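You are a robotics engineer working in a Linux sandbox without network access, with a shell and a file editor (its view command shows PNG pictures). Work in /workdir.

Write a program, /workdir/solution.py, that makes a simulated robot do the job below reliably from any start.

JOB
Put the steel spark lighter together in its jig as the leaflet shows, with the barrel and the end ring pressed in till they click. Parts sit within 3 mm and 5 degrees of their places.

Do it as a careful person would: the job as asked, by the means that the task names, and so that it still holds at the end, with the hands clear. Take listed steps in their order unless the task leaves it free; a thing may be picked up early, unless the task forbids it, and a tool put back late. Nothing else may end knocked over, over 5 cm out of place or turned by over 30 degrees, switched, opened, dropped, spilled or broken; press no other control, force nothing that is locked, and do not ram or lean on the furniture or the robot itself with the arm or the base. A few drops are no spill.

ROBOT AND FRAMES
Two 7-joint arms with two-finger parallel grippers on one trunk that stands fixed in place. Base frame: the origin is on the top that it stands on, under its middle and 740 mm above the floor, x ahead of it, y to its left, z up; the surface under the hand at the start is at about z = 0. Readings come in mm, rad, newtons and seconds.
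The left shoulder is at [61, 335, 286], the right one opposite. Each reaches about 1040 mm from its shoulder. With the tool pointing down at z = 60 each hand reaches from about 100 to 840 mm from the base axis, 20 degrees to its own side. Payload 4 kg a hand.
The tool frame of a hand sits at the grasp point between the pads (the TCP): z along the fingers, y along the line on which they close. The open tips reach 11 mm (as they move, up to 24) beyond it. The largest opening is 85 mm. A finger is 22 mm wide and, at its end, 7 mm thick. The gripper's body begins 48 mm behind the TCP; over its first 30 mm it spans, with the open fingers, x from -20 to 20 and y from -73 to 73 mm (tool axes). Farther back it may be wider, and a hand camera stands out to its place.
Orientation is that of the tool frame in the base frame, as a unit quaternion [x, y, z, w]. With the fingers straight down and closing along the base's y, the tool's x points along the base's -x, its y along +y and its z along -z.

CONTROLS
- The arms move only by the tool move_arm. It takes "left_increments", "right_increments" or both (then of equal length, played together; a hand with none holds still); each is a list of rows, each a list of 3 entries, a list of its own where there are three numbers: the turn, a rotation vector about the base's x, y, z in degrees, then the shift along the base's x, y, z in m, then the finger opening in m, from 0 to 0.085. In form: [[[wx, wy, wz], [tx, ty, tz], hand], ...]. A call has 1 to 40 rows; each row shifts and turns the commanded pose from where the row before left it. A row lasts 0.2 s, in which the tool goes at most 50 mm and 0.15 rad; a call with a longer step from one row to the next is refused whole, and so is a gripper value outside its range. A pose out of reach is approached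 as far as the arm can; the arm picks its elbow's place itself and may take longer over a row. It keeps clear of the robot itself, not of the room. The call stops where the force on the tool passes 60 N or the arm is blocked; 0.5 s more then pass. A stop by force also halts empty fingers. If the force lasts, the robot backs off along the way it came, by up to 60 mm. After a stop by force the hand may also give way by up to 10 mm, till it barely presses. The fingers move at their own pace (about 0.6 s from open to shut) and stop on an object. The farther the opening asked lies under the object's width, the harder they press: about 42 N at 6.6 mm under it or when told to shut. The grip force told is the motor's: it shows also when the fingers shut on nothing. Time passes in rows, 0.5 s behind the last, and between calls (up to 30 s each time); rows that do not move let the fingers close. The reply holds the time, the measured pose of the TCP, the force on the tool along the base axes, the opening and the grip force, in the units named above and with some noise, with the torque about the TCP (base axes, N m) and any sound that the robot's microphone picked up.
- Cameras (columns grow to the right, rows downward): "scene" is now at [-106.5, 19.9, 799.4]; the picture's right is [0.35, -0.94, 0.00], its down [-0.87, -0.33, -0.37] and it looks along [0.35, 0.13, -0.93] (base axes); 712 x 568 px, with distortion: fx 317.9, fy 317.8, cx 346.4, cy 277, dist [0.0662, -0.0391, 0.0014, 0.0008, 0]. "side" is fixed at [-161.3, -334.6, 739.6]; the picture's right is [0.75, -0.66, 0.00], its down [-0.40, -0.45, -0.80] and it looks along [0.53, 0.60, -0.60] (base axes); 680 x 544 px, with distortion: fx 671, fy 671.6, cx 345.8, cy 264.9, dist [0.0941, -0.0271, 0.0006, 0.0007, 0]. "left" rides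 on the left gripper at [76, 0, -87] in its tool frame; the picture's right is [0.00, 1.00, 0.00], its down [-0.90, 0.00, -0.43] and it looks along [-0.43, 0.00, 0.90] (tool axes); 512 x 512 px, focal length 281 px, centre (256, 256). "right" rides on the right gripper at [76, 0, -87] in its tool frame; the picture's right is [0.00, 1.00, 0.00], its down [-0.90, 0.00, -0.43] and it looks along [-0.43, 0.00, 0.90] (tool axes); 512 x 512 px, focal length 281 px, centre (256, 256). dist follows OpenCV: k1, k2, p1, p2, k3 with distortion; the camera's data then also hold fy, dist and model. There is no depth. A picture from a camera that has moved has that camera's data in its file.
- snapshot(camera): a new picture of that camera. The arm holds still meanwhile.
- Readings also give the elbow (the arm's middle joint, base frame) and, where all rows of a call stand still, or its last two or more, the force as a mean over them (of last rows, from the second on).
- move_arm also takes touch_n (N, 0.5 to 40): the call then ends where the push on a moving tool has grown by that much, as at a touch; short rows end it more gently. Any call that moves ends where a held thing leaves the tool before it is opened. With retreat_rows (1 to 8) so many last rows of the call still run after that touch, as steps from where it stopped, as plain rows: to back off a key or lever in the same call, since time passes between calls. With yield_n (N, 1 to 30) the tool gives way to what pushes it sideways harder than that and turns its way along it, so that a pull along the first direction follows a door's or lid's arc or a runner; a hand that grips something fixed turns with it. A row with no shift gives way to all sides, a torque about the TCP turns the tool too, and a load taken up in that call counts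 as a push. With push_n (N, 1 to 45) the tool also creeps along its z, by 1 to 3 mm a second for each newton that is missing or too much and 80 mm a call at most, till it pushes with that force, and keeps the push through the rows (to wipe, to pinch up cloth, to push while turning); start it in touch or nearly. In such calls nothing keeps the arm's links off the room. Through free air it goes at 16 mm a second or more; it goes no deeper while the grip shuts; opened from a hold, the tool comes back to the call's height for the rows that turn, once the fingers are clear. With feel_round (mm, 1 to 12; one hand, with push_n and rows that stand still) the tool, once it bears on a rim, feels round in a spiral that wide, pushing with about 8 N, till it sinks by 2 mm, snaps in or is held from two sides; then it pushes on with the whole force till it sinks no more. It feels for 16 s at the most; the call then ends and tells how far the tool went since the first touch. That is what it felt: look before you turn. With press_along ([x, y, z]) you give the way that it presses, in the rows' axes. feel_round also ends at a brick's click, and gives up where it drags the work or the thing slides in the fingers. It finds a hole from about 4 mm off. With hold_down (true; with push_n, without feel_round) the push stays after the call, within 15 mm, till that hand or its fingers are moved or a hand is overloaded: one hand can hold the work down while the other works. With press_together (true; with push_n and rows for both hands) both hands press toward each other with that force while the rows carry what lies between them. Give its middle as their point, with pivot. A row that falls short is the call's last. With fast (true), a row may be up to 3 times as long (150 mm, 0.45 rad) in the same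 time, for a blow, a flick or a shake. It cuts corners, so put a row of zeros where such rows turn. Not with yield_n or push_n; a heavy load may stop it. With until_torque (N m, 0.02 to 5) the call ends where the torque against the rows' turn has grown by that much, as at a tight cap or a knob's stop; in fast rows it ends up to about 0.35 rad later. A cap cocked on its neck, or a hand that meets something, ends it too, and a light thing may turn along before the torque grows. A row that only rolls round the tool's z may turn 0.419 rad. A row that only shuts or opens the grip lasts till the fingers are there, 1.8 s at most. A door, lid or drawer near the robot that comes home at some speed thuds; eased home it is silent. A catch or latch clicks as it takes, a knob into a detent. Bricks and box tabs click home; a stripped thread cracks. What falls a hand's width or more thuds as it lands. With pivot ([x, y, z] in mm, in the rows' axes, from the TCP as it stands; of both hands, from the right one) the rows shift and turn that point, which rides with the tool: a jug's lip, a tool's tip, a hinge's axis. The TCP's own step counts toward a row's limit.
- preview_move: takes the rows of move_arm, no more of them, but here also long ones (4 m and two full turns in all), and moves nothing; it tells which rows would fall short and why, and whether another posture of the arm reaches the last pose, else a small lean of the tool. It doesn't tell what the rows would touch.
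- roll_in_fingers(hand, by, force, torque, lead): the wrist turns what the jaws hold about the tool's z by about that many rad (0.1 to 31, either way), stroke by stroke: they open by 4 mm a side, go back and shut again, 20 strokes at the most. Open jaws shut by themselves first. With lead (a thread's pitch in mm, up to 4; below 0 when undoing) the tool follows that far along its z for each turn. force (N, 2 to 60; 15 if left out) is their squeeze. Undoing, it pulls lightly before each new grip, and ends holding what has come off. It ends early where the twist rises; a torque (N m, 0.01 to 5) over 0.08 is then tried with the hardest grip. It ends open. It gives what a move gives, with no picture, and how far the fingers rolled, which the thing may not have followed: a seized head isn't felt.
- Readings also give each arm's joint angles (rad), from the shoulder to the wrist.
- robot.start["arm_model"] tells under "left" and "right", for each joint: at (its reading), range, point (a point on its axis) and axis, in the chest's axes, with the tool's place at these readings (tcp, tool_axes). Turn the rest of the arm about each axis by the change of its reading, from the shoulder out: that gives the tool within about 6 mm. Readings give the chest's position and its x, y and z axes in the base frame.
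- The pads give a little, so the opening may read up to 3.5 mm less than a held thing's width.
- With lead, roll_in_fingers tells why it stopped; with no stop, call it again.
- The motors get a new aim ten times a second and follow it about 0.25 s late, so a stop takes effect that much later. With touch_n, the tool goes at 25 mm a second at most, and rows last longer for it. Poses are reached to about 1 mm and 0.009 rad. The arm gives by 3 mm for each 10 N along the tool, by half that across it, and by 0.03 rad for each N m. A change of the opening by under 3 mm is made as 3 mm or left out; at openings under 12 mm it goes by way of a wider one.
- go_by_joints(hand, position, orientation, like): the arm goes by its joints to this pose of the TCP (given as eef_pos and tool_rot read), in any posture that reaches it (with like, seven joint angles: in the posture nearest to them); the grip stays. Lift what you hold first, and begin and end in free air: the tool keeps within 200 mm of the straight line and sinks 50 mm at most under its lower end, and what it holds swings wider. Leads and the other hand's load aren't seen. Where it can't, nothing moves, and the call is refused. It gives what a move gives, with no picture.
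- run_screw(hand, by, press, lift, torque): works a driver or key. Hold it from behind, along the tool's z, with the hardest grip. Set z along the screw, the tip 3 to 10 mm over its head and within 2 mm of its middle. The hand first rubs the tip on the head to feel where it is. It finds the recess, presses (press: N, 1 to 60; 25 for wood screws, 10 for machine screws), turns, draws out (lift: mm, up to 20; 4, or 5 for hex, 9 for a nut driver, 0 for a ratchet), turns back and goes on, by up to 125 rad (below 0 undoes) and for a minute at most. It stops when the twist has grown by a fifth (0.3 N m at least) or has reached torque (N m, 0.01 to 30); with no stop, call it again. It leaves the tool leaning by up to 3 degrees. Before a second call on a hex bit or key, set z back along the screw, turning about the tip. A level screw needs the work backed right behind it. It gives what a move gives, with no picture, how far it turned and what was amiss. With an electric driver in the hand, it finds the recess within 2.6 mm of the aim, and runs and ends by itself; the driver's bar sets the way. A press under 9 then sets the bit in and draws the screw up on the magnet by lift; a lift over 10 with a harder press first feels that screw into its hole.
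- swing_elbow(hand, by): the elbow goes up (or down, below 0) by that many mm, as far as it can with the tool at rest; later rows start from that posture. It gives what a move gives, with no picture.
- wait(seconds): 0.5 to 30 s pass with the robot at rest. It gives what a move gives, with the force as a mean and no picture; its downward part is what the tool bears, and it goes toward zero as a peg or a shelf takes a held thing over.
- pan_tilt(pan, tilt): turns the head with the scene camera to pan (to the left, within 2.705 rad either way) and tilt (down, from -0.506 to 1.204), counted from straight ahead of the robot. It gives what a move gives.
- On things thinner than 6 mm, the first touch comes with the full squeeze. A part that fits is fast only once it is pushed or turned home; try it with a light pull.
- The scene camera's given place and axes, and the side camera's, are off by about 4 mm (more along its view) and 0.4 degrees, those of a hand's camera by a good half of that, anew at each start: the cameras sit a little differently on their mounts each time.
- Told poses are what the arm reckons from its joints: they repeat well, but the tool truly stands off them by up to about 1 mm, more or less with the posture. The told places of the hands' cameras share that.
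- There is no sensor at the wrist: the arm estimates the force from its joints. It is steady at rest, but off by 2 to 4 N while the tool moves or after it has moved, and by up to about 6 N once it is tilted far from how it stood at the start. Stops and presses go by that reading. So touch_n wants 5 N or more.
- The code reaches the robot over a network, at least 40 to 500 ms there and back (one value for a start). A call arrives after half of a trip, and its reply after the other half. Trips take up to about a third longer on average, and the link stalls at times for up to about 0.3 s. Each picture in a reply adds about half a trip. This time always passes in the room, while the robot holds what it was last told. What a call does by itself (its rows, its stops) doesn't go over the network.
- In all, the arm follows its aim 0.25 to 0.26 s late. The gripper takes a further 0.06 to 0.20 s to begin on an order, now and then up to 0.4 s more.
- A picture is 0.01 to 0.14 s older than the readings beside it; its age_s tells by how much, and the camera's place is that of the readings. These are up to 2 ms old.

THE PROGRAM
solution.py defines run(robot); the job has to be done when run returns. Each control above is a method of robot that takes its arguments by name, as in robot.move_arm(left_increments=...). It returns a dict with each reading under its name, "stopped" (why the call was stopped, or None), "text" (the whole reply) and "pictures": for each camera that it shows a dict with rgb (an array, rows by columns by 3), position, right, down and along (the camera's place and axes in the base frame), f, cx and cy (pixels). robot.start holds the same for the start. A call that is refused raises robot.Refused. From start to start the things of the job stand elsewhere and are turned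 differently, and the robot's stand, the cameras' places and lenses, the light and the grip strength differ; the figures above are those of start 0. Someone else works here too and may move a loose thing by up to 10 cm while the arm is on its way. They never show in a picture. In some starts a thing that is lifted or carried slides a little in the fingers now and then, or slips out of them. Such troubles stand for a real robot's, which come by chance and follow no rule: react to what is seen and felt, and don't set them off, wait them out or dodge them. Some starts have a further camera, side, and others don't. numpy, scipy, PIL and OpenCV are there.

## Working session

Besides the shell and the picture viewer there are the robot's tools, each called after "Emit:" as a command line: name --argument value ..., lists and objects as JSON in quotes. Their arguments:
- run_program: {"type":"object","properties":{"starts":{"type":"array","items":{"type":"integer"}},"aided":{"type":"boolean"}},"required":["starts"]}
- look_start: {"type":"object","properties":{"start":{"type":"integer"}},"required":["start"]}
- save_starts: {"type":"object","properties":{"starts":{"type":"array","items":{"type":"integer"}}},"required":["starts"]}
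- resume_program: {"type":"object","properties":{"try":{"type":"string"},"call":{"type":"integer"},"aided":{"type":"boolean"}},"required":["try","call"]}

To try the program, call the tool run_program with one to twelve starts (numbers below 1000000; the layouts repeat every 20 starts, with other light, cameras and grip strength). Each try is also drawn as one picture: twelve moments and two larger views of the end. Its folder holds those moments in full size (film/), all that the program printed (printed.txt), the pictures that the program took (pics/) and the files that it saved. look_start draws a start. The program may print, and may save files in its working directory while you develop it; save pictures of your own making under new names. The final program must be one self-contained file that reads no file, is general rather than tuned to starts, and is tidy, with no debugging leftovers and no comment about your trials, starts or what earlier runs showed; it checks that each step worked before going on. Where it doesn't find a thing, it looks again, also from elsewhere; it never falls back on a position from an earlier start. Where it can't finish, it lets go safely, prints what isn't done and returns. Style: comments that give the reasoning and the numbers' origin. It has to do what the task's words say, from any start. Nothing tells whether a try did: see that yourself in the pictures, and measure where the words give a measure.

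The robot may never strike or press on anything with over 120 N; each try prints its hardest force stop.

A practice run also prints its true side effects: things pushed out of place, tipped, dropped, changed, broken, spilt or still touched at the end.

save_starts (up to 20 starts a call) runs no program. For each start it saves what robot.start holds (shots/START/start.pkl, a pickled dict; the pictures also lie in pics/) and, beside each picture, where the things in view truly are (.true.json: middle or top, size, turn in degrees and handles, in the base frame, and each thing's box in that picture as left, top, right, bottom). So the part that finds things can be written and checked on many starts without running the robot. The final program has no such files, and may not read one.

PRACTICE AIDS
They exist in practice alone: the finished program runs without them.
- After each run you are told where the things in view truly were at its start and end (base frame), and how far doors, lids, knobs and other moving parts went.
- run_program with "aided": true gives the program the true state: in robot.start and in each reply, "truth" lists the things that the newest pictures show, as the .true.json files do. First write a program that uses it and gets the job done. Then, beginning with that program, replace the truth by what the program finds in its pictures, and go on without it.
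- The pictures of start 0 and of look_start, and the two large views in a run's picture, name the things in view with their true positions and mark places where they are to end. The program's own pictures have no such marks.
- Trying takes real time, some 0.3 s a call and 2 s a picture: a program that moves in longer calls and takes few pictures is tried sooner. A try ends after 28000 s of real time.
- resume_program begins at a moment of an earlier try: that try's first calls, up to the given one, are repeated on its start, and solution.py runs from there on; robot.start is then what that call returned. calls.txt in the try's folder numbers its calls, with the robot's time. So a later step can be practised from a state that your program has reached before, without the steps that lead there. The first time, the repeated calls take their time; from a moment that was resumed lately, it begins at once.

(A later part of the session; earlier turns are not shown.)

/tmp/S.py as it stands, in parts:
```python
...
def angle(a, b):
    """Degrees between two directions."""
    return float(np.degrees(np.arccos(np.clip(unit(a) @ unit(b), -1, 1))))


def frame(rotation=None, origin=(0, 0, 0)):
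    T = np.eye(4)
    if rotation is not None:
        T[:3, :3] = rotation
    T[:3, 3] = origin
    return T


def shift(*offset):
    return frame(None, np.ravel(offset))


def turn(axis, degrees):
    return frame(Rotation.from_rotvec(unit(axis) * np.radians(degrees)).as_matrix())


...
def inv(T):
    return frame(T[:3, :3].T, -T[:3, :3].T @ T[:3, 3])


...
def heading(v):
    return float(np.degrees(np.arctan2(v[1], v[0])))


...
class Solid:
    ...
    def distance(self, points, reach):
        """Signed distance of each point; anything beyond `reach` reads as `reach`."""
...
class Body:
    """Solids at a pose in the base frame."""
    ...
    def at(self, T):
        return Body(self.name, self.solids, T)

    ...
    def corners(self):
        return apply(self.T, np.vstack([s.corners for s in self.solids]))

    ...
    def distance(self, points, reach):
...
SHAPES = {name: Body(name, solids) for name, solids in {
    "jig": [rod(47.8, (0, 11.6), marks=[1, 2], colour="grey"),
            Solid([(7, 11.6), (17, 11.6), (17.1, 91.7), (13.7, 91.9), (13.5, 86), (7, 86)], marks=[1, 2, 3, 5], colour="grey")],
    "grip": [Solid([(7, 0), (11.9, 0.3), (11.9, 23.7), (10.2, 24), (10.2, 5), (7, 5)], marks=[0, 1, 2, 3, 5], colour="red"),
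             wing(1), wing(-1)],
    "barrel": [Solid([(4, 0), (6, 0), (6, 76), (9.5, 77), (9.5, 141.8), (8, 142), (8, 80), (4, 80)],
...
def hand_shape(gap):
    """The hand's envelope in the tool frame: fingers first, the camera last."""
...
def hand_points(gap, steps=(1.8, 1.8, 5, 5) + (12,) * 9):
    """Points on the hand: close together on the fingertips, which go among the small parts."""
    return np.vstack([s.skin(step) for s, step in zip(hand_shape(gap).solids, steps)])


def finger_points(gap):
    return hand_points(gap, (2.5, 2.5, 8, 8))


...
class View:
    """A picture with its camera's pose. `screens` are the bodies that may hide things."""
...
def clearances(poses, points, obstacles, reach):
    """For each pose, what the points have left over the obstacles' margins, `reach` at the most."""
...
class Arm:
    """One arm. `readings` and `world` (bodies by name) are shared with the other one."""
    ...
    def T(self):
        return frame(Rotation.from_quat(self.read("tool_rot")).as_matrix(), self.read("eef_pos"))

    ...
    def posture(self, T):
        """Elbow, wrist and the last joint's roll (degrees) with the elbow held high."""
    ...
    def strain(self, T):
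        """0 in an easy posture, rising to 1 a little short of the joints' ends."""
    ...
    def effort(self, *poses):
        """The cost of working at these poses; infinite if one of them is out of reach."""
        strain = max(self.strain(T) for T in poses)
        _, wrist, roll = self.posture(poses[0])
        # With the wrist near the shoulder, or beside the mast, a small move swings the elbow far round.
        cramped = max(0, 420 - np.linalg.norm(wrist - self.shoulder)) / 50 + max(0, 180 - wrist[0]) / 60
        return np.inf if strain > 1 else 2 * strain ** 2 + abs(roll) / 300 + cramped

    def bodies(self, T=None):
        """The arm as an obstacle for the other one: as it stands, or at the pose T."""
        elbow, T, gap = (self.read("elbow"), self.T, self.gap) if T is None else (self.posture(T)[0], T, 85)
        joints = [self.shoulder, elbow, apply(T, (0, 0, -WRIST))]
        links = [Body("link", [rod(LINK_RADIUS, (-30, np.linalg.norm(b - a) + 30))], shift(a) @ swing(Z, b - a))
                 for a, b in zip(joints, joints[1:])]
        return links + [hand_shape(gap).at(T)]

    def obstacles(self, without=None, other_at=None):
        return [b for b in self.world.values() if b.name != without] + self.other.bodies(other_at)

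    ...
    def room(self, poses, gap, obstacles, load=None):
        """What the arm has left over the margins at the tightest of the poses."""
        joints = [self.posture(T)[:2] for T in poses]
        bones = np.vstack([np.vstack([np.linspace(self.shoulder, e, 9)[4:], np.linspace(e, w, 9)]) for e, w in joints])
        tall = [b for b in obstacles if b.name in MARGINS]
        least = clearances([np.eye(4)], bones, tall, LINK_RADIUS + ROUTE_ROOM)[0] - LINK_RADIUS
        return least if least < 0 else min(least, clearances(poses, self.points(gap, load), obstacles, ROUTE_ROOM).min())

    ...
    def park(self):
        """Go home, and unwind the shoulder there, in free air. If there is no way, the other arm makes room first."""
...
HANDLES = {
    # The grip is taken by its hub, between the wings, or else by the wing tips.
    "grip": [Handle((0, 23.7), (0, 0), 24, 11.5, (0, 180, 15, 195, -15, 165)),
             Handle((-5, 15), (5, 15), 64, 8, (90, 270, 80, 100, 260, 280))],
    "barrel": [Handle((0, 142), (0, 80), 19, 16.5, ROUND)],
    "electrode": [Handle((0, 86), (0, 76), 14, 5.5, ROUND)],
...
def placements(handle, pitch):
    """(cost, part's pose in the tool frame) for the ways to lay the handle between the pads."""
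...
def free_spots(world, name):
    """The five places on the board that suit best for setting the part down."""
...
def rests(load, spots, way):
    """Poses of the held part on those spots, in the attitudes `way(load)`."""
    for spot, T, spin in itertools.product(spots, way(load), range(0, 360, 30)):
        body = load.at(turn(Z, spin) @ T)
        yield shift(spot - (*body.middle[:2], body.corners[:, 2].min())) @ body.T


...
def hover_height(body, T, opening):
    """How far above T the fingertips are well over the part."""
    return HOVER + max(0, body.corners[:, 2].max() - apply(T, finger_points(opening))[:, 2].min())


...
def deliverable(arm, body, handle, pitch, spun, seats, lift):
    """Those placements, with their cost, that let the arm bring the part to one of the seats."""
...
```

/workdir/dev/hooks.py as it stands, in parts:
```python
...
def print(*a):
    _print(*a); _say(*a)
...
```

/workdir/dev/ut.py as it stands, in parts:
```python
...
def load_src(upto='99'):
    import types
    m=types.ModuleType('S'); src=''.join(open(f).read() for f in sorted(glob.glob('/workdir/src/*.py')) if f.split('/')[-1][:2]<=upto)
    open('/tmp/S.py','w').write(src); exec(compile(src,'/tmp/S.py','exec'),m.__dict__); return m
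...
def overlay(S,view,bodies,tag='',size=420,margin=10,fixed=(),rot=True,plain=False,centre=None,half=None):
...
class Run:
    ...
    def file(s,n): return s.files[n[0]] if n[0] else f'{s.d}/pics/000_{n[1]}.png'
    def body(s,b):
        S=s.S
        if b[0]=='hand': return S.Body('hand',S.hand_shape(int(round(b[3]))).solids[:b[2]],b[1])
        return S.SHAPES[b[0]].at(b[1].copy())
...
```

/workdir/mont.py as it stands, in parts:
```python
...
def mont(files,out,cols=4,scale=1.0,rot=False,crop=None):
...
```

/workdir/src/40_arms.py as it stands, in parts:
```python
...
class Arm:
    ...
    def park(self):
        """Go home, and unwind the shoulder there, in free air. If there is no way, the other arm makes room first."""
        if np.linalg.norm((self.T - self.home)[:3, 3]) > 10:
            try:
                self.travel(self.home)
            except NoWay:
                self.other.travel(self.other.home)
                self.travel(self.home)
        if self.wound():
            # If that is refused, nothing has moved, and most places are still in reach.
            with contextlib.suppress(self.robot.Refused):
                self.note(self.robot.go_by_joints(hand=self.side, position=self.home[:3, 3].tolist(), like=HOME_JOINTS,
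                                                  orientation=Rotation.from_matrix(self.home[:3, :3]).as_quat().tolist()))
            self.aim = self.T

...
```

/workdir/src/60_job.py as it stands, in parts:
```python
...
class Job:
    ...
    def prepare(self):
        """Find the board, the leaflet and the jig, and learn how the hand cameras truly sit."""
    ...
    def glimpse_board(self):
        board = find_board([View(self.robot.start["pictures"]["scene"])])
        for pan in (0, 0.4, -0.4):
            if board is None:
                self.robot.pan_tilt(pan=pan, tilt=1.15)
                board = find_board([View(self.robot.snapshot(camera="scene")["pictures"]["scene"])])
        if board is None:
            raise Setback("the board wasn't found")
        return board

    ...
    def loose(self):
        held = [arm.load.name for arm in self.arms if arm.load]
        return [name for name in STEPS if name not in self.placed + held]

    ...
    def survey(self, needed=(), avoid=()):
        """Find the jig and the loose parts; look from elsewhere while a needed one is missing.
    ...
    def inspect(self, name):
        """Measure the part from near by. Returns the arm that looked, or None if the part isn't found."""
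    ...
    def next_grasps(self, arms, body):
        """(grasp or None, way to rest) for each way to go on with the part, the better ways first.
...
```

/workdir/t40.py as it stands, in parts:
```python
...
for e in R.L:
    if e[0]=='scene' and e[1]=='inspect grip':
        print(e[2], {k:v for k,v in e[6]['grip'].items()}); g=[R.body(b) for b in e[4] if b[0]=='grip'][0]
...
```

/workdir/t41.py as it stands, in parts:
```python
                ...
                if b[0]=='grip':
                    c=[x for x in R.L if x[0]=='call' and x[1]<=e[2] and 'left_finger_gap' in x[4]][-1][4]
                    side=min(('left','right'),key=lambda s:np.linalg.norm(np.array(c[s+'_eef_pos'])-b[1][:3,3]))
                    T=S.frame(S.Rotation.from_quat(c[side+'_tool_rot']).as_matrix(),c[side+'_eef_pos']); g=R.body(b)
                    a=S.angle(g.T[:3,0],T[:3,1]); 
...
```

View /workdir/runs/050_start303/film.png

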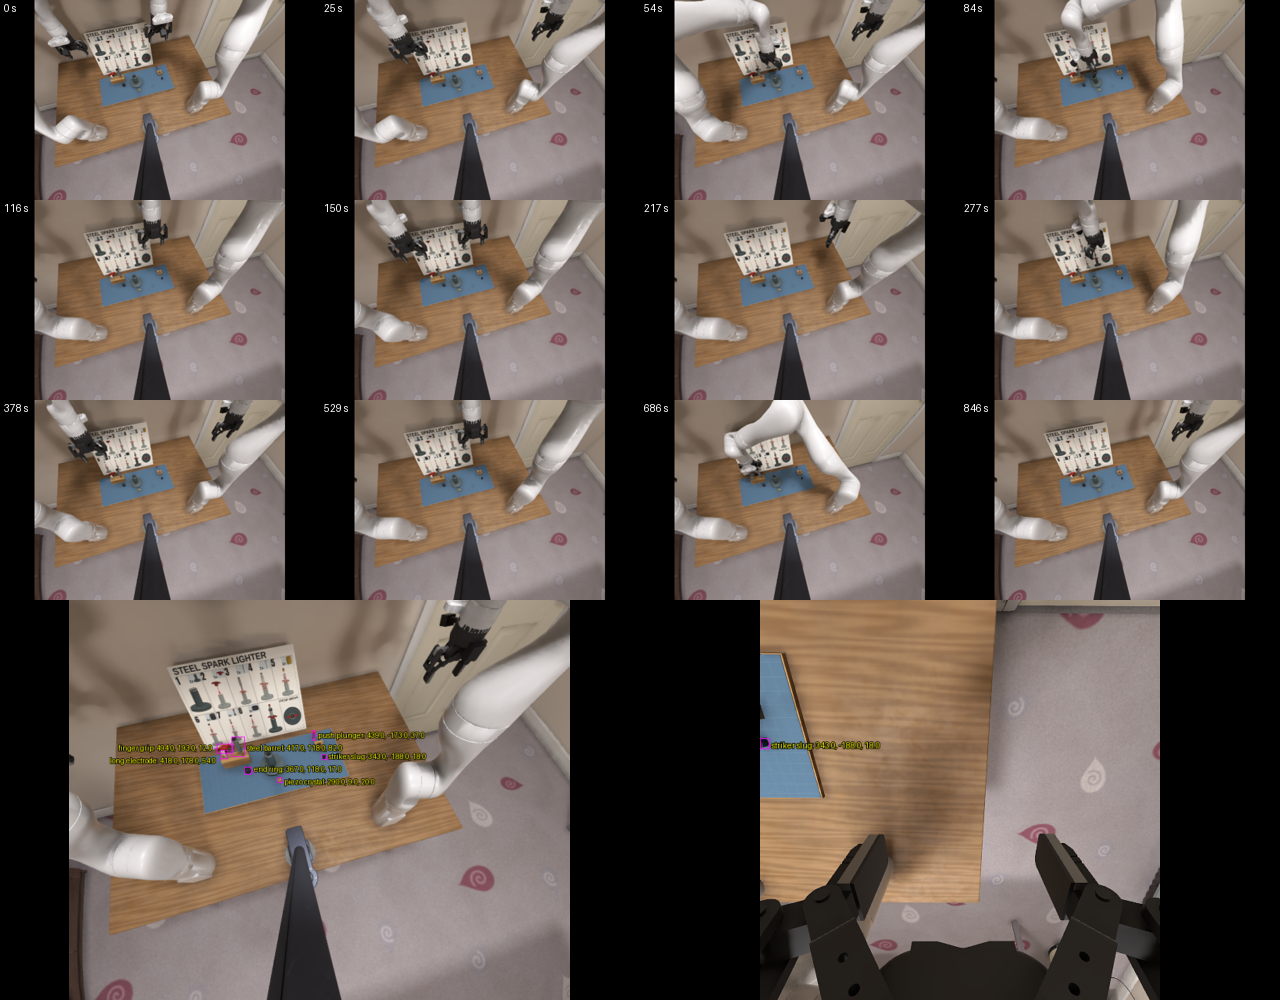

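```bash
cd /workdir; cat > dev/replay.py <<'EOF'
"""Replay the looking of a clean run from its pictures alone."""
from dev.ut import *
def replay(S,run,start):
    class Rb:
        class Refused(Exception): pass
    r=Rb(); r.start=pickle.load(open(f'shots/{start%20}/start.pkl','rb'))
    r.start['pictures']={'scene':pic(f'runs/{run}/pics/000_scene.png')}
    files=[f for f in sorted(glob.glob(f'runs/{run}/pics/*.png'),key=lambda f:int(f.split('/')[-1].split('_')[0])) if '/000_' not in f]
    def put(a,T):
        a.readings[a.side+'_eef_pos']=T[:3,3].copy(); a.readings[a.side+'_tool_rot']=S.Rotation.from_matrix(T[:3,:3]).as_quat()
        a.readings[a.side+'_elbow']=a.posture(T)[0]; a.readings[a.side+'_finger_gap']=85; a.aim=T
    def look(a):
        f=files.pop(0); side=f.split('_')[-1][:-4]; a=a if a.side==side else a.other
        p=pic(f); C=S.frame(np.column_stack([p[k] for k in('right','down','along')]),p['position'])
        M=S.frame(S.Rotation.from_matrix(np.column_stack([(0,1,0),(-.9026,0,-.4305),(-.4305,0,.9026)])).as_matrix(),S.LENS)
        put(a,C@S.inv(M))
        v=S.View(p,a.mount,[S.Body('hand',S.hand_shape(85).solids[:9],a.T)]+a.other.bodies(),a.tint); a.tint=a.tint or v.tint; v.file=f; SEEN.append(v); return v
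    S.Arm.look=look; S.Arm.travel=put; S.Arm.park=lambda a:put(a,a.home); S.Arm.rise=lambda a,*k:None
    return S.Job(r),files
SEEN=[]
EOF
cat > t42.py <<'EOF'
from dev.replay import *
import time
S=load_src(); J,files=replay(S,'050_start303',303)
J.prepare(); J.survey(J.loose()); out=[]; ims=[]
for k in range(3):
    if k: J.survey()
    arm=J.inspect('grip'); w=J.world; g=w['grip']
    print([v.file[-14:] for v in SEEN[-2:]],g.middle,'tilt',g.tilt,'axis',g.axis,'x',g.T[:3,0],'low',g.corners[:,2].min())
    print('  leaflet',w['leaflet'].foot,S.heading(w['leaflet'].T[:3,0]),'board',w['board'].foot,'dist',w['leaflet'].distance(g.corners,9).min())
    out.append({n:b.T.copy() for n,b in w.items()}); ims+=[overlay(S,v,[g],'',300,plain=p) for v in SEEN[-2:] for p in (1,0)]
pickle.dump(out,open('/tmp/w303.pkl','wb')); mont(ims,'a.png',4)
R=Run(S,'runs/023_start103')
for e in R.L:
    if e[0]=='scene' and e[1]=='inspect grip':
        W={b[0]:R.body(b) for b in e[4]}; g=W['grip']; print('103',g.middle,g.tilt,g.axis,g.T[:3,0],W['leaflet'].foot,S.heading(W['leaflet'].T[:3,0]),e[6]['grip']); break
EOF
OMP_NUM_THREADS=1 python t42.py
```

```text
['/093_right.png', '/095_right.png'] [493.97 191.78  11.48] tilt 88.14305391289624 axis [1.   0.02 0.03] x [-0.01  0.98 -0.19] low -0.7584014073629657
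  leaflet [506.4   50.06   0.  ] -0.5729755303008301 board [353.6   19.61  -0.03] dist 1.7291614485857103
['/135_right.png', '/137_right.png'] [494.38 191.78  11.38] tilt 87.71052987347507 axis [1.   0.02 0.04] x [-0.02  0.98 -0.19] low -0.9326517766008795
  leaflet [506.4   50.06   0.  ] -0.5729755303008301 board [353.6   19.61  -0.03] dist 1.2348528791239164
['/176_right.png', '/178_right.png'] [494.08 191.67  11.44] tilt 87.6266219301789 axis [1.   0.02 0.04] x [-0.01  0.98 -0.19] low -0.8989138021408376
  leaflet [506.4   50.06   0.  ] -0.5729755303008301 board [353.6   19.61  -0.03] dist 1.5233824129374625
103 [494.22 192.21  12.14] 88.64750620579422 [1.   0.01 0.02] [-0.01  0.98 -0.2 ] [506.82  49.09   0.  ] -0.42319325766795923 {'name': 'finger grip', 'centre': [494.0, 193.0, 12.0], 'size': [65.0, 24.0, 24.0], 'yaw': -90.0, 'tilt': 90, 'foot_top_z': [-6.0, 30.0]}
```

```bash
cd /workdir; cat > t43.py <<'EOF'
from dev.replay import *
import time
S=load_src(); J,files=replay(S,'050_start303',303)
for k,W in enumerate(pickle.load(open('/tmp/w303.pkl','rb'))):
    for n,T in W.items(): J.world[n]=S.SHAPES[n].at(T)
    for a in J.arms: a.park()
    for dz in (0,.9):
        g=J.world['grip'].at(S.shift(0,0,dz)@J.world['grip'].T); t=time.time()
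        print(k,dz,[(None if not G else (round(G.cost,1),G.arm.side,G.handle.width,round(S.angle(G.T[:3,2],-S.Z)),G.opening)) for G,way in J.next_grasps(J.arms,g)],round(time.time()-t))
EOF
OMP_NUM_THREADS=1 python t43.py; grep -v sight runs/023_start103/trace.txt | head -12
```

```text
0 0 [None, None, None, None] 29
0 0.9 [None, (np.float64(10.9), 'right', 64, 16, 80), None, None] 24
1 0 [None, None, None, None] 24
1 0.9 [None, (np.float64(10.7), 'right', 64, 16, 80), None, None] 24
2 0 [None, None, None, None] 25
2 0.9 [None, (np.float64(10.9), 'right', 64, 17, 80), None, None] 25grep: runs/023_start103/trace.txt: No such file or directory
```

View /workdir/a.png

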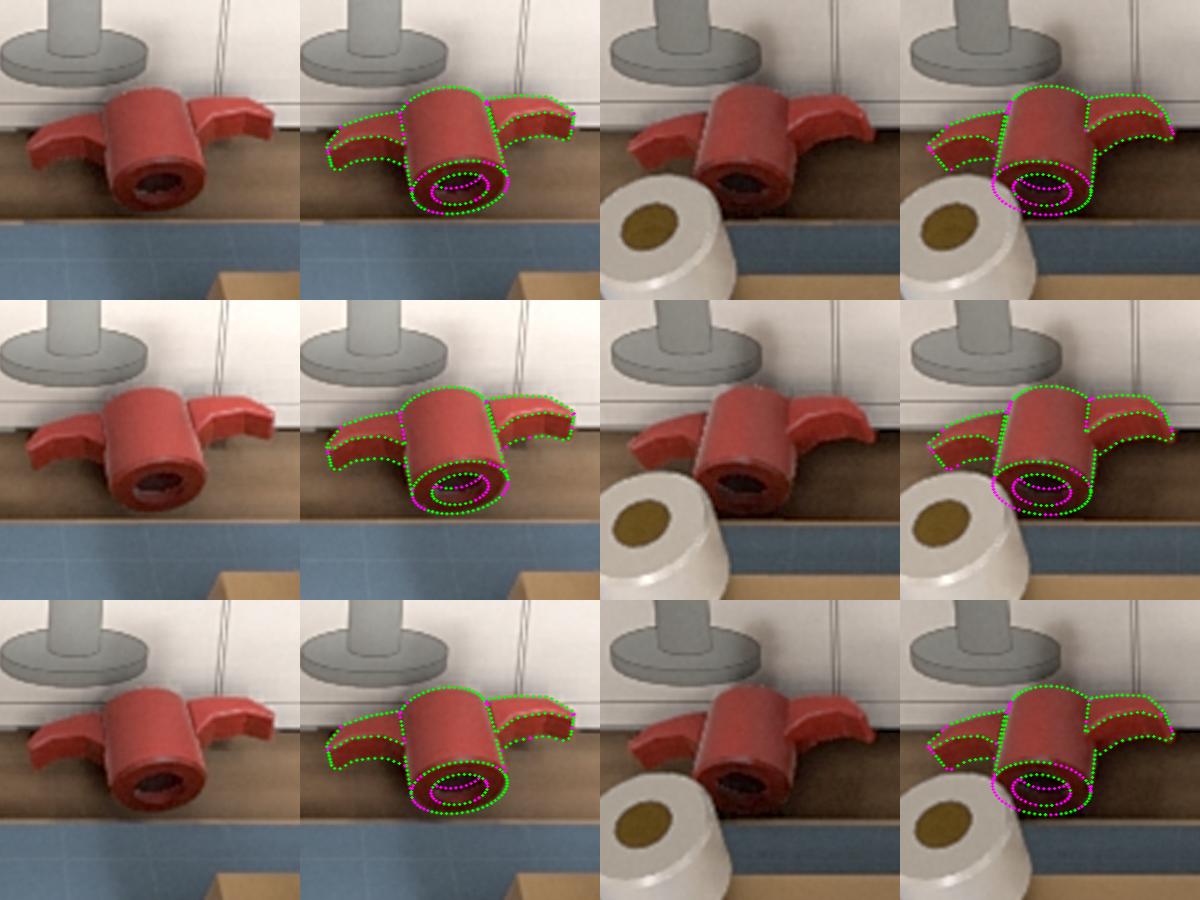

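```bash
cd /workdir; cat > t44.py <<'EOF'
from dev.replay import *
import time,itertools
S=load_src(); J,files=replay(S,'050_start303',303)
W=pickle.load(open('/tmp/w303.pkl','rb'))[0]
for n,T in W.items(): J.world[n]=S.SHAPES[n].at(T)
for a in J.arms: a.park()
body=J.world['grip']; h=S.HANDLES['grip'][1]; P=body.T; spots=S.free_spots(J.world,'grip')
for pitch,spin in itertools.product(S.PITCHES,h.spins):
    T=P@S.turn(S.Z,spin)@S.inv(S.placements(h,pitch)[0][1]); lean,skew=S.angle(T[:3,2],-S.Z),abs(S.angle(T[:3,1],S.Z)-90)
    if lean>56 or skew>22: continue
    for arm in J.arms:
        s=f'p{pitch} s{spin} lean {lean:.0f} towards {T[:3,2].round(2)} cam {T[:3,0].round(1)} skew {skew:.0f} {arm.side} strain {arm.strain(T):.2f}'
        if arm.strain(T)<1.3:
            ob=arm.obstacles('grip',arm.other.home); Q=P@S.turn(S.Z,spin); spun=S.inv(Q)@body.T
            puts=S.deliverable(arm,body,h,pitch,spun,lambda l:S.rests(l,spots,S.lying),40); s+=f' puts {len(puts)}/{len(S.placements(h,pitch))}'
            best=[]
            for c,held in S.placements(h,pitch):
                t=Q@S.inv(held); d={o.name:min(S.clearances([t],S.hand_points(g),[o],9)[0] for g in (64,73)) for o in ob}
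                k=min(d,key=d.get); best.append((round(d[k],1),k,round(c,1),held[0,3].round()))
            s+=' '+str([tuple(map(str,b)) for b in sorted(best)[-2:]])
        print(s)
EOF
OMP_NUM_THREADS=1 python t44.py
```

```text
p35 s90 lean 54 towards [-0.8  -0.12 -0.59] cam [ 0.6 -0.1 -0.8] skew 11 left strain 1.51
p35 s90 lean 54 towards [-0.8  -0.12 -0.59] cam [ 0.6 -0.1 -0.8] skew 11 right strain 3.95
p35 s80 lean 56 towards [-0.8  -0.22 -0.56] cam [ 0.6 -0.3 -0.7] skew 21 left strain 1.44
p35 s80 lean 56 towards [-0.8  -0.22 -0.56] cam [ 0.6 -0.3 -0.7] skew 21 right strain 4.27
p35 s100 lean 53 towards [-0.8  -0.03 -0.6 ] cam [ 0.6 -0.  -0.8] skew 1 left strain 1.70
p35 s100 lean 53 towards [-0.8  -0.03 -0.6 ] cam [ 0.6 -0.  -0.8] skew 1 right strain 3.65
p-35 s270 lean 54 towards [-0.8  -0.12 -0.59] cam [-0.6  0.1  0.8] skew 11 left strain 1.52
p-35 s270 lean 54 towards [-0.8  -0.12 -0.59] cam [-0.6  0.1  0.8] skew 11 right strain 3.95
p-35 s260 lean 56 towards [-0.8  -0.22 -0.56] cam [-0.6  0.3  0.7] skew 21 left strain 1.45
p-35 s260 lean 56 towards [-0.8  -0.22 -0.56] cam [-0.6  0.3  0.7] skew 21 right strain 4.27
p-35 s280 lean 53 towards [-0.8  -0.03 -0.6 ] cam [-0.6  0.   0.8] skew 1 left strain 1.71
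p-35 s280 lean 53 towards [-0.8  -0.03 -0.6 ] cam [-0.6  0.   0.8] skew 1 right strain 3.65
p45 s90 lean 44 towards [-0.68 -0.15 -0.72] cam [ 0.7 -0.1 -0.7] skew 11 left strain 0.39 puts 16/28 [('-67.2', 'leaflet', '1.2', '-2.0'), ('-66.9', 'leaflet', '2.3', '-2.0')]
p45 s90 lean 44 towards [-0.68 -0.15 -0.72] cam [ 0.7 -0.1 -0.7] skew 11 right strain 3.56
p45 s80 lean 47 towards [-0.68 -0.27 -0.68] cam [ 0.7 -0.2 -0.6] skew 21 left strain 0.33 puts 16/28 [('-64.1', 'wall', '1.3', '-2.0'), ('-63.4', 'wall', '1.2', '-2.0')]
p45 s80 lean 47 towards [-0.68 -0.27 -0.68] cam [ 0.7 -0.2 -0.6] skew 21 right strain 3.95
p45 s100 lean 43 towards [-0.68 -0.03 -0.73] cam [ 0.7  0.  -0.7] skew 1 left strain 0.49 puts 16/28 [('-67.9', 'wall', '2.3', '-2.0'), ('-67.8', 'leaflet', '1.2', '-2.0')]
p45 s100 lean 43 towards [-0.68 -0.03 -0.73] cam [ 0.7  0.  -0.7] skew 1 right strain 3.17
p-45 s270 lean 44 towards [-0.68 -0.15 -0.72] cam [-0.7  0.1  0.7] skew 11 left strain 1.05 puts 19/34 [('-67.1', 'leaflet', '1.8', '1.0'), ('-66.8', 'leaflet', '1.9', '1.0')]
p-45 s270 lean 44 towards [-0.68 -0.15 -0.72] cam [-0.7  0.1  0.7] skew 11 right strain 3.54
p-45 s260 lean 47 towards [-0.68 -0.27 -0.68] cam [-0.7  0.2  0.6] skew 21 left strain 1.05 puts 19/34 [('-66.1', 'leaflet', '1.9', '1.0'), ('-65.9', 'leaflet', '2.1', '1.0')]
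p-45 s260 lean 47 towards [-0.68 -0.27 -0.68] cam [-0.7  0.2  0.6] skew 21 right strain 3.94
p-45 s280 lean 43 towards [-0.68 -0.03 -0.73] cam [-0.7 -0.   0.7] skew 1 left strain 1.05 puts 19/34 [('-68.4', 'leaflet', '1.8', '1.0'), ('-68.1', 'leaflet', '0.6', '4.0')]
p-45 s280 lean 43 towards [-0.68 -0.03 -0.73] cam [-0.7 -0.   0.7] skew 1 right strain 3.15
p55 s90 lean 35 towards [-0.54 -0.17 -0.82] cam [ 0.8 -0.1 -0.5] skew 11 left strain 0.00 puts 24/35 [('-65.5', 'leaflet', '1.5', '-9.0'), ('-64.8', 'leaflet', '1.9', '-9.0')]
p55 s90 lean 35 towards [-0.54 -0.17 -0.82] cam [ 0.8 -0.1 -0.5] skew 11 right strain 3.09
p55 s80 lean 38 towards [-0.54 -0.3  -0.78] cam [ 0.8 -0.2 -0.5] skew 21 left strain 0.00 puts 24/35 [('-61.0', 'leaflet', '0.6', '-9.0'), ('-60.7', 'leaflet', '1.1', '-9.0')]
p55 s80 lean 38 towards [-0.54 -0.3  -0.78] cam [ 0.8 -0.2 -0.5] skew 21 right strain 3.56
p55 s100 lean 33 towards [-0.55 -0.02 -0.84] cam [ 0.8  0.  -0.5] skew 1 left strain 0.00 puts 24/35 [('-65.7', 'leaflet', '1.7', '-21.0'), ('-64.9', 'leaflet', '1.9', '-9.0')]
p55 s100 lean 33 towards [-0.55 -0.02 -0.84] cam [ 0.8  0.  -0.5] skew 1 right strain 2.62
p-55 s270 lean 35 towards [-0.54 -0.17 -0.82] cam [-0.8  0.1  0.5] skew 11 left strain 1.05 puts 19/29 [('-60.1', 'leaflet', '1.8', '3.0'), ('-60.1', 'leaflet', '2.2', '3.0')]
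p-55 s270 lean 35 towards [-0.54 -0.17 -0.82] cam [-0.8  0.1  0.5] skew 11 right strain 3.09
p-55 s260 lean 38 towards [-0.54 -0.3  -0.78] cam [-0.8  0.2  0.5] skew 21 left strain 1.05 puts 19/29 [('-59.6', 'leaflet', '1.8', '3.0'), ('-59.1', 'leaflet', '2.2', '3.0')]
p-55 s260 lean 38 towards [-0.54 -0.3  -0.78] cam [-0.8  0.2  0.5] skew 21 right strain 3.56
p-55 s280 lean 33 towards [-0.55 -0.02 -0.84] cam [-0.8 -0.   0.5] skew 1 left strain 1.05 puts 19/29 [('-61.0', 'leaflet', '1.6', '3.0'), ('-60.9', 'leaflet', '1.8', '3.0')]
p-55 s280 lean 33 towards [-0.55 -0.02 -0.84] cam [-0.8 -0.   0.5] skew 1 right strain 2.63
p65 s90 lean 25 towards [-0.39 -0.18 -0.9 ] cam [ 0.9 -0.1 -0.4] skew 11 left strain 0.00 puts 29/35 [('-63.7', 'leaflet', '1.9', '-16.0'), ('-63.1', 'leaflet', '2.6', '-4.0')]
p65 s90 lean 25 towards [-0.39 -0.18 -0.9 ] cam [ 0.9 -0.1 -0.4] skew 11 right strain 2.58
p65 s80 lean 31 towards [-0.39 -0.33 -0.86] cam [ 0.9 -0.1 -0.4] skew 21 left strain 0.00 puts 29/35 [('-59.3', 'leaflet', '1.6', '-13.0'), ('-59.1', 'leaflet', '1.8', '-10.0')]
p65 s80 lean 31 towards [-0.39 -0.33 -0.86] cam [ 0.9 -0.1 -0.4] skew 21 right strain 3.12
p65 s100 lean 23 towards [-0.39 -0.02 -0.92] cam [ 0.9  0.  -0.4] skew 1 left strain 0.00 puts 29/35 [('-64.1', 'leaflet', '1.9', '-16.0'), ('-63.6', 'leaflet', '2.6', '-4.0')]
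p65 s100 lean 23 towards [-0.39 -0.02 -0.92] cam [ 0.9  0.  -0.4] skew 1 right strain 2.04
p-65 s270 lean 25 towards [-0.39 -0.18 -0.9 ] cam [-0.9  0.1  0.4] skew 11 left strain 1.05 puts 28/34 [('-43.4', 'leaflet', '0.8', '5.0'), ('-43.4', 'leaflet', '0.9', '5.0')]
p-65 s270 lean 25 towards [-0.39 -0.18 -0.9 ] cam [-0.9  0.1  0.4] skew 11 right strain 2.60
p-65 s260 lean 31 towards [-0.39 -0.33 -0.86] cam [-0.9  0.1  0.4] skew 21 left strain 1.05 puts 28/34 [('-43.2', 'leaflet', '1.2', '5.0'), ('-43.1', 'leaflet', '0.8', '5.0')]
p-65 s260 lean 31 towards [-0.39 -0.33 -0.86] cam [-0.9  0.1  0.4] skew 21 right strain 3.14
p-65 s280 lean 23 towards [-0.39 -0.02 -0.92] cam [-0.9 -0.   0.4] skew 1 left strain 1.05 puts 28/34 [('-43.9', 'leaflet', '0.8', '5.0'), ('-43.9', 'leaflet', '0.9', '5.0')]
p-65 s280 lean 23 towards [-0.39 -0.02 -0.92] cam [-0.9 -0.   0.4] skew 1 right strain 2.06
p80 s90 lean 14 towards [-0.14 -0.19 -0.97] cam [ 1.  -0.  -0.1] skew 11 left strain 0.06 puts 38/40 [('-56.8', 'leaflet', '2.5', '-7.0'), ('-56.5', 'leaflet', '2.5', '-22.0')]
p80 s90 lean 14 towards [-0.14 -0.19 -0.97] cam [ 1.  -0.  -0.1] skew 11 right strain 1.81
p80 s80 lean 22 towards [-0.14 -0.36 -0.92] cam [ 1.  -0.  -0.1] skew 21 left strain 0.00 puts 38/40 [('-50.4', 'leaflet', '2.2', '-10.0'), ('-50.3', 'leaflet', '2.5', '-7.0')]
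p80 s80 lean 22 towards [-0.14 -0.36 -0.92] cam [ 1.  -0.  -0.1] skew 21 right strain 2.44
p80 s100 lean 8 towards [-0.14 -0.02 -0.99] cam [ 1.   0.  -0.1] skew 1 left strain 0.00 puts 38/40 [('-57.1', 'leaflet', '2.1', '-22.0'), ('-56.6', 'leaflet', '2.5', '-22.0')]
p80 s100 lean 8 towards [-0.14 -0.02 -0.99] cam [ 1.   0.  -0.1] skew 1 right strain 1.19 puts 38/40 [('-57.1', 'leaflet', '2.1', '-22.0'), ('-56.6', 'leaflet', '2.5', '-22.0')]
p-80 s270 lean 14 towards [-0.14 -0.19 -0.97] cam [-1.   0.   0.1] skew 11 left strain 1.05 puts 41/41 [('-15.6', 'leaflet', '2.6', '5.0'), ('-15.4', 'leaflet', '2.7', '5.0')]
p-80 s270 lean 14 towards [-0.14 -0.19 -0.97] cam [-1.   0.   0.1] skew 11 right strain 1.80
p-80 s260 lean 22 towards [-0.14 -0.36 -0.92] cam [-1.   0.   0.1] skew 21 left strain 0.85 puts 41/41 [('-17.6', 'leaflet', '2.6', '5.0'), ('-17.4', 'leaflet', '2.7', '5.0')]
p-80 s260 lean 22 towards [-0.14 -0.36 -0.92] cam [-1.   0.   0.1] skew 21 right strain 2.42
p-80 s280 lean 8 towards [-0.14 -0.02 -0.99] cam [-1.  -0.   0.1] skew 1 left strain 1.05 puts 41/41 [('-14.7', 'leaflet', '2.6', '5.0'), ('-14.5', 'leaflet', '2.7', '5.0')]
p-80 s280 lean 8 towards [-0.14 -0.02 -0.99] cam [-1.  -0.   0.1] skew 1 right strain 1.17 puts 41/41 [('-14.7', 'leaflet', '2.6', '5.0'), ('-14.5', 'leaflet', '2.7', '5.0')]
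p90 s90 lean 11 towards [ 0.04 -0.19 -0.98] cam [1. 0. 0.] skew 11 left strain 0.89 puts 46/46 [('-37.0', 'leaflet', '2.2', '-6.0'), ('-36.6', 'leaflet', '2.5', '-6.0')]
p90 s90 lean 11 towards [ 0.04 -0.19 -0.98] cam [1. 0. 0.] skew 11 right strain 1.28 puts 46/46 [('-37.0', 'leaflet', '2.2', '-6.0'), ('-36.6', 'leaflet', '2.5', '-6.0')]
p90 s80 lean 21 towards [ 0.04 -0.36 -0.93] cam [1. 0. 0.] skew 21 left strain 0.73 puts 46/46 [('-37.3', 'leaflet', '2.2', '-6.0'), ('-37.0', 'leaflet', '2.5', '-6.0')]
p90 s80 lean 21 towards [ 0.04 -0.36 -0.93] cam [1. 0. 0.] skew 21 right strain 1.94
p90 s100 lean 2 towards [ 0.03 -0.02 -1.  ] cam [1. 0. 0.] skew 1 left strain 0.76 puts 46/46 [('-36.5', 'leaflet', '2.2', '-6.0'), ('-36.2', 'leaflet', '2.5', '-6.0')]
p90 s100 lean 2 towards [ 0.03 -0.02 -1.  ] cam [1. 0. 0.] skew 1 right strain 0.61 puts 46/46 [('-36.5', 'leaflet', '2.2', '-6.0'), ('-36.2', 'leaflet', '2.5', '-6.0')]
p-90 s270 lean 11 towards [ 0.04 -0.19 -0.98] cam [-1. -0. -0.] skew 11 left strain 1.05 puts 46/46 [('-0.0', 'leaflet', '2.3', '9.0'), ('0.9', 'table', '2.6', '6.0')]
p-90 s270 lean 11 towards [ 0.04 -0.19 -0.98] cam [-1. -0. -0.] skew 11 right strain 1.28 puts 46/46 [('-0.0', 'leaflet', '2.3', '9.0'), ('0.9', 'table', '2.6', '6.0')]
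p-90 s260 lean 21 towards [ 0.04 -0.36 -0.93] cam [-1. -0. -0.] skew 21 left strain 0.73 puts 46/46 [('-5.0', 'leaflet', '2.0', '12.0'), ('-4.6', 'table', '2.3', '9.0')]
p-90 s260 lean 21 towards [ 0.04 -0.36 -0.93] cam [-1. -0. -0.] skew 21 right strain 1.94
p-90 s280 lean 2 towards [ 0.03 -0.02 -1.  ] cam [-1. -0. -0.] skew 1 left strain 0.98 puts 46/46 [('1.3', 'board', '2.3', '6.0'), ('1.3', 'board', '2.6', '6.0')]
p-90 s280 lean 2 towards [ 0.03 -0.02 -1.  ] cam [-1. -0. -0.] skew 1 right strain 0.61 puts 46/46 [('1.3', 'board', '2.3', '6.0'), ('1.3', 'board', '2.6', '6.0')]
p100 s90 lean 16 towards [ 0.21 -0.18 -0.96] cam [1.  0.1 0.2] skew 11 left strain 1.73
p100 s90 lean 16 towards [ 0.21 -0.18 -0.96] cam [1.  0.1 0.2] skew 11 right strain 0.75 puts 38/40 [('-15.9', 'leaflet', '2.7', '-5.0'), ('-15.8', 'leaflet', '2.5', '-8.0')]
p100 s80 lean 24 towards [ 0.21 -0.35 -0.91] cam [1.  0.1 0.2] skew 21 left strain 1.27 puts 38/40 [('-17.8', 'leaflet', '2.1', '-8.0'), ('-17.5', 'leaflet', '2.5', '-8.0')]
p100 s80 lean 24 towards [ 0.21 -0.35 -0.91] cam [1.  0.1 0.2] skew 21 right strain 1.44
p100 s100 lean 12 towards [ 0.21 -0.01 -0.98] cam [1.  0.  0.2] skew 1 left strain 1.60
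p100 s100 lean 12 towards [ 0.21 -0.01 -0.98] cam [1.  0.  0.2] skew 1 right strain 0.07 puts 38/40 [('-15.4', 'leaflet', '2.7', '-5.0'), ('-15.3', 'leaflet', '2.5', '-8.0')]
p-100 s270 lean 16 towards [ 0.21 -0.18 -0.96] cam [-1.  -0.1 -0.2] skew 11 left strain 1.72
p-100 s270 lean 16 towards [ 0.21 -0.18 -0.96] cam [-1.  -0.1 -0.2] skew 11 right strain 0.77 puts 41/41 [('-0.5', 'leaflet', '1.7', '16.0'), ('-0.2', 'table', '1.9', '13.0')]
p-100 s260 lean 24 towards [ 0.21 -0.35 -0.91] cam [-1.  -0.1 -0.2] skew 21 left strain 1.26 puts 41/41 [('-6.1', 'table', '1.7', '16.0'), ('-5.5', 'table', '2.0', '19.0')]
p-100 s260 lean 24 towards [ 0.21 -0.35 -0.91] cam [-1.  -0.1 -0.2] skew 21 right strain 1.45
p-100 s280 lean 12 towards [ 0.21 -0.01 -0.98] cam [-1.  -0.  -0.2] skew 1 left strain 1.58
p-100 s280 lean 12 towards [ 0.21 -0.01 -0.98] cam [-1.  -0.  -0.2] skew 1 right strain 0.08 puts 41/41 [('-2.6', 'electrode', '0.1', '16.0'), ('-2.6', 'electrode', '1.7', '16.0')]
p110 s90 lean 24 towards [ 0.38 -0.17 -0.91] cam [0.9 0.1 0.4] skew 11 left strain 2.29
p110 s90 lean 24 towards [ 0.38 -0.17 -0.91] cam [0.9 0.1 0.4] skew 11 right strain 0.29 puts 30/31 [('-2.3', 'leaflet', '1.8', '-18.0'), ('-1.6', 'table', '1.5', '-15.0')]
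p110 s80 lean 30 towards [ 0.38 -0.33 -0.87] cam [0.9 0.1 0.3] skew 21 left strain 1.63
p110 s80 lean 30 towards [ 0.38 -0.33 -0.87] cam [0.9 0.1 0.3] skew 21 right strain 0.98 puts 30/31 [('-6.9', 'table', '1.8', '-18.0'), ('-6.6', 'leaflet', '2.1', '-21.0')]
p110 s100 lean 22 towards [ 0.37 -0.01 -0.93] cam [0.9 0.  0.4] skew 1 left strain 1.77
p110 s100 lean 22 towards [ 0.37 -0.01 -0.93] cam [0.9 0.  0.4] skew 1 right strain 0.00 puts 30/31 [('0.2', 'table', '0.8', '-9.0'), ('0.3', 'electrode', '1.2', '-9.0')]
p-110 s270 lean 24 towards [ 0.38 -0.17 -0.91] cam [-0.9 -0.1 -0.4] skew 11 left strain 2.29
p-110 s270 lean 24 towards [ 0.38 -0.17 -0.91] cam [-0.9 -0.1 -0.4] skew 11 right strain 0.30 puts 29/31 [('-2.0', 'table', '1.3', '16.0'), ('-1.1', 'table', '1.7', '16.0')]
p-110 s260 lean 30 towards [ 0.38 -0.33 -0.87] cam [-0.9 -0.1 -0.3] skew 21 left strain 1.63
p-110 s260 lean 30 towards [ 0.38 -0.33 -0.87] cam [-0.9 -0.1 -0.3] skew 21 right strain 0.98 puts 29/31 [('-6.8', 'leaflet', '2.3', '22.0'), ('-6.5', 'table', '2.0', '19.0')]
p-110 s280 lean 22 towards [ 0.37 -0.01 -0.93] cam [-0.9 -0.  -0.4] skew 1 left strain 1.78
p-110 s280 lean 22 towards [ 0.37 -0.01 -0.93] cam [-0.9 -0.  -0.4] skew 1 right strain 0.00 puts 29/31 [('-2.2', 'electrode', '1.6', '19.0'), ('-1.8', 'electrode', '2.0', '19.0')]
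p135 s90 lean 48 towards [ 0.73 -0.12 -0.67] cam [0.7 0.1 0.7] skew 11 left strain 2.42
p135 s90 lean 48 towards [ 0.73 -0.12 -0.67] cam [0.7 0.1 0.7] skew 11 right strain 0.00 puts 16/28 [('-2.6', 'board', '1.5', '-19.0'), ('-2.6', 'electrode', '2.0', '-16.0')]
p135 s80 lean 50 towards [ 0.73 -0.24 -0.64] cam [0.7 0.3 0.7] skew 21 left strain 2.73
p135 s80 lean 50 towards [ 0.73 -0.24 -0.64] cam [0.7 0.3 0.7] skew 21 right strain 0.00 puts 16/28 [('-6.6', 'table', '1.9', '-19.0'), ('-6.3', 'board', '2.3', '-19.0')]
p135 s100 lean 47 towards [ 0.73  0.   -0.68] cam [0.7 0.  0.7] skew 1 left strain 2.05
p135 s100 lean 47 towards [ 0.73  0.   -0.68] cam [0.7 0.  0.7] skew 1 right strain 0.10 puts 16/28 [('-2.9', 'board', '1.5', '-19.0'), ('-2.7', 'electrode', '2.0', '-16.0')]
p-135 s270 lean 48 towards [ 0.73 -0.12 -0.67] cam [-0.7 -0.1 -0.7] skew 11 left strain 2.42
p-135 s270 lean 48 towards [ 0.73 -0.12 -0.67] cam [-0.7 -0.1 -0.7] skew 11 right strain 0.00 puts 19/34 [('-3.2', 'board', '2.1', '20.0'), ('-2.7', 'electrode', '2.5', '20.0')]
p-135 s260 lean 50 towards [ 0.73 -0.24 -0.64] cam [-0.7 -0.3 -0.7] skew 21 left strain 2.73
p-135 s260 lean 50 towards [ 0.73 -0.24 -0.64] cam [-0.7 -0.3 -0.7] skew 21 right strain 0.00 puts 19/34 [('-6.1', 'board', '2.1', '20.0'), ('-5.5', 'board', '2.5', '20.0')]
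p-135 s280 lean 47 towards [ 0.73  0.   -0.68] cam [-0.7 -0.  -0.7] skew 1 left strain 2.05
p-135 s280 lean 47 towards [ 0.73  0.   -0.68] cam [-0.7 -0.  -0.7] skew 1 right strain 0.10 puts 19/34 [('-3.2', 'board', '2.1', '20.0'), ('-3.1', 'electrode', '2.5', '20.0')]
```

```bash
cd /workdir; cat > t45.py <<'EOF'
from dev.replay import *
import time,itertools
S=load_src(); J,files=replay(S,'050_start303',303)
W=pickle.load(open('/tmp/w303.pkl','rb'))[0]
for n,T in W.items(): J.world[n]=S.SHAPES[n].at(T)
for a in J.arms: a.park()
body=J.world['grip']; h=S.HANDLES['grip'][1]; P=body.T; spots=S.free_spots(J.world,'grip'); arm=J.arms[1]
print(len(S.hand_points(64)),len(S.finger_points(64)))
for pitch,spin in [(-90,280),(-95,280),(-100,280),(-95,270),(-100,270),(-105,270),(105,100),(110,100),(115,100),(120,100),(-110,280),(-120,280)]:
    ob=arm.obstacles('grip',arm.other.home); Q=P@S.turn(S.Z,spin); print(pitch,spin,'effort',arm.effort(Q@S.inv(S.placements(h,pitch)[0][1])))
    rows=[]
    for c,held in S.placements(h,pitch):
        t=Q@S.inv(held); f=min(S.clearances([t],S.finger_points(g),ob,3)[0] for g in (64,73))
        if f<0: continue
        way=[S.shift(0,0,z)@t for z in np.linspace(0,S.hover_height(body,t,73),5)]
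        d={o.name:arm.room(way,73,[o]) for o in ob+[body]}; k=min(d,key=d.get)
        rows.append('c%.1f f%.1f %s %.1f'%(c,f,k,d[k]))
    print('   ',rows)
EOF
OMP_NUM_THREADS=1 python t45.py
```

```text
2226 412
-90 280 effort 1.1768936129052787
    ['c0.3 f1.3 leaflet -3.8', 'c0.5 f1.7 leaflet -3.4', 'c0.6 f3.0 leaflet -1.0', 'c0.8 f3.0 leaflet -0.6', 'c0.9 f2.1 leaflet -3.0', 'c1.0 f1.2 leaflet 1.1', 'c1.1 f1.2 board 1.2', 'c1.2 f3.0 leaflet -0.2', 'c1.2 f2.5 leaflet -2.7', 'c1.3 f0.0 leaflet -5.1', 'c1.4 f1.3 board 1.3', 'c1.5 f3.0 leaflet 0.1', 'c1.6 f2.8 leaflet -2.3', 'c1.7 f1.3 board 1.3', 'c1.7 f0.4 leaflet -4.7', 'c1.9 f3.0 leaflet 0.5', 'c2.0 f1.3 board 1.3', 'c2.0 f3.0 leaflet -1.9', 'c2.3 f1.3 board 1.3', 'c2.3 f3.0 leaflet 0.9', 'c2.6 f1.3 board 1.3']
-95 280 effort 0.6495878047819359
    ['c0.3 f0.8 electrode -3.0', 'c0.4 f1.2 electrode -2.0', 'c0.6 f2.4 electrode -3.3', 'c0.7 f3.0 electrode -2.3', 'c0.8 f1.7 electrode -1.0', 'c0.9 f1.5 electrode -2.0', 'c1.1 f3.0 electrode -1.3', 'c1.2 f2.2 electrode -0.0', 'c1.3 f1.5 electrode -1.1', 'c1.5 f3.0 electrode -0.3', 'c1.6 f2.6 electrode 1.0', 'c1.6 f1.7 electrode -1.0', 'c1.7 f0.4 leaflet 1.6', 'c1.9 f3.0 electrode 0.7', 'c2.0 f3.0 electrode 2.0', 'c2.0 f1.6 electrode -0.5', 'c2.3 f3.0 electrode 1.7', 'c2.4 f1.6 electrode 0.5']
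-100 280 effort 0.41231094078939345
    ['c0.2 f0.3 electrode -3.2', 'c0.4 f0.9 electrode -3.4', 'c0.5 f1.1 electrode -4.1', 'c0.7 f2.1 electrode -5.1', 'c0.8 f1.4 electrode -3.6', 'c0.8 f0.5 electrode -3.5', 'c1.1 f3.0 electrode -6.1', 'c1.1 f1.5 electrode -4.5', 'c1.2 f1.9 electrode -3.8', 'c1.5 f3.0 electrode -5.3', 'c1.5 f1.6 electrode -5.4', 'c1.5 f2.5 electrode -3.6', 'c1.7 f0.4 electrode -2.6', 'c1.8 f3.0 electrode -4.3', 'c1.9 f1.6 electrode -5.9', 'c1.9 f3.0 electrode -2.7', 'c2.2 f3.0 electrode -3.3', 'c2.3 f1.8 electrode -5.0', 'c2.6 f1.6 electrode -4.0']
-95 270 effort inf
    ['c2.0 f0.9 table 2.8', 'c2.3 f0.6 table 2.5']
-100 270 effort 1.5831541999489114
    []
-105 270 effort 0.9380109020101266
    []
105 100 effort 0.22496018120230096
    ['c0.4 f0.5 leaflet -10.6', 'c0.4 f0.4 leaflet -8.8', 'c0.7 f1.3 leaflet -8.2', 'c0.8 f1.1 leaflet -10.0', 'c1.0 f0.4 leaflet -5.8', 'c1.1 f2.3 leaflet -7.6', 'c1.2 f1.7 leaflet -9.4', 'c1.4 f1.4 leaflet -5.2', 'c1.5 f3.0 leaflet -7.0', 'c1.6 f2.3 leaflet -8.8', 'c1.8 f2.0 leaflet -4.6', 'c1.9 f0.5 leaflet -10.6', 'c1.9 f3.0 leaflet -6.4', 'c2.0 f2.9 leaflet -8.2', 'c2.2 f1.9 leaflet -4.0', 'c2.3 f3.0 leaflet -5.8', 'c2.6 f2.0 leaflet -3.4']
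110 100 effort 0.2517212730837259
    ['c0.2 f0.3 electrode -2.7', 'c0.5 f1.1 electrode -3.4', 'c0.8 f0.2 electrode -2.8', 'c0.9 f1.8 electrode -4.1', 'c1.1 f0.2 electrode -5.7', 'c1.2 f1.1 electrode -3.1', 'c1.3 f2.4 electrode -3.7', 'c1.5 f0.9 electrode -5.9', 'c1.6 f2.0 electrode -3.5', 'c1.7 f3.0 electrode -3.4', 'c2.0 f2.9 electrode -2.9', 'c2.1 f0.9 electrode -4.5', 'c2.5 f0.9 electrode -3.8']
115 100 effort 0.32442856083229477
    ['c0.5 f0.4 electrode -2.6', 'c0.7 f0.5 electrode -3.5', 'c1.0 f1.3 electrode -3.0', 'c1.1 f1.2 electrode -4.2', 'c1.4 f2.2 electrode -3.3', 'c1.6 f1.9 electrode -4.9', 'c1.7 f0.8 electrode -4.4', 'c1.9 f3.0 electrode -3.9', 'c2.2 f1.7 electrode -4.8']
120 100 effort 0.4118378591335151
    ['c0.3 f0.7 electrode -6.1', 'c0.8 f1.5 electrode -5.7', 'c1.1 f0.4 electrode -5.1', 'c1.3 f2.3 electrode -6.1', 'c1.4 f0.4 electrode -4.9', 'c1.6 f1.2 electrode -5.2', 'c1.7 f3.0 electrode -5.5', 'c1.8 f1.2 electrode -4.3', 'c2.0 f2.1 electrode -4.4', 'c2.3 f0.5 electrode -6.0']
-110 280 effort 0.34850427421950375
    ['c0.2 f0.4 electrode -5.0', 'c0.6 f1.0 electrode -4.6', 'c0.9 f0.7 electrode -6.2', 'c1.0 f1.7 electrode -4.2', 'c1.3 f0.2 electrode -3.4', 'c1.3 f1.6 electrode -5.5', 'c1.4 f2.4 electrode -3.9', 'c1.7 f0.5 electrode -6.1', 'c1.7 f0.8 electrode -2.5', 'c1.7 f2.5 electrode -4.8', 'c1.8 f3.0 electrode -3.5', 'c2.1 f1.3 electrode -5.7', 'c2.1 f3.0 electrode -4.1', 'c2.5 f1.4 electrode -5.0']
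-120 280 effort 0.3727369321821912
    ['c0.3 f0.3 electrode -5.5', 'c0.8 f1.1 electrode -5.0', 'c1.2 f0.8 electrode -4.8', 'c1.2 f2.0 electrode -4.6', 'c1.5 f0.4 electrode -6.0', 'c1.6 f1.6 electrode -4.3', 'c1.7 f2.8 electrode -4.2', 'c2.0 f1.2 electrode -5.2']
```

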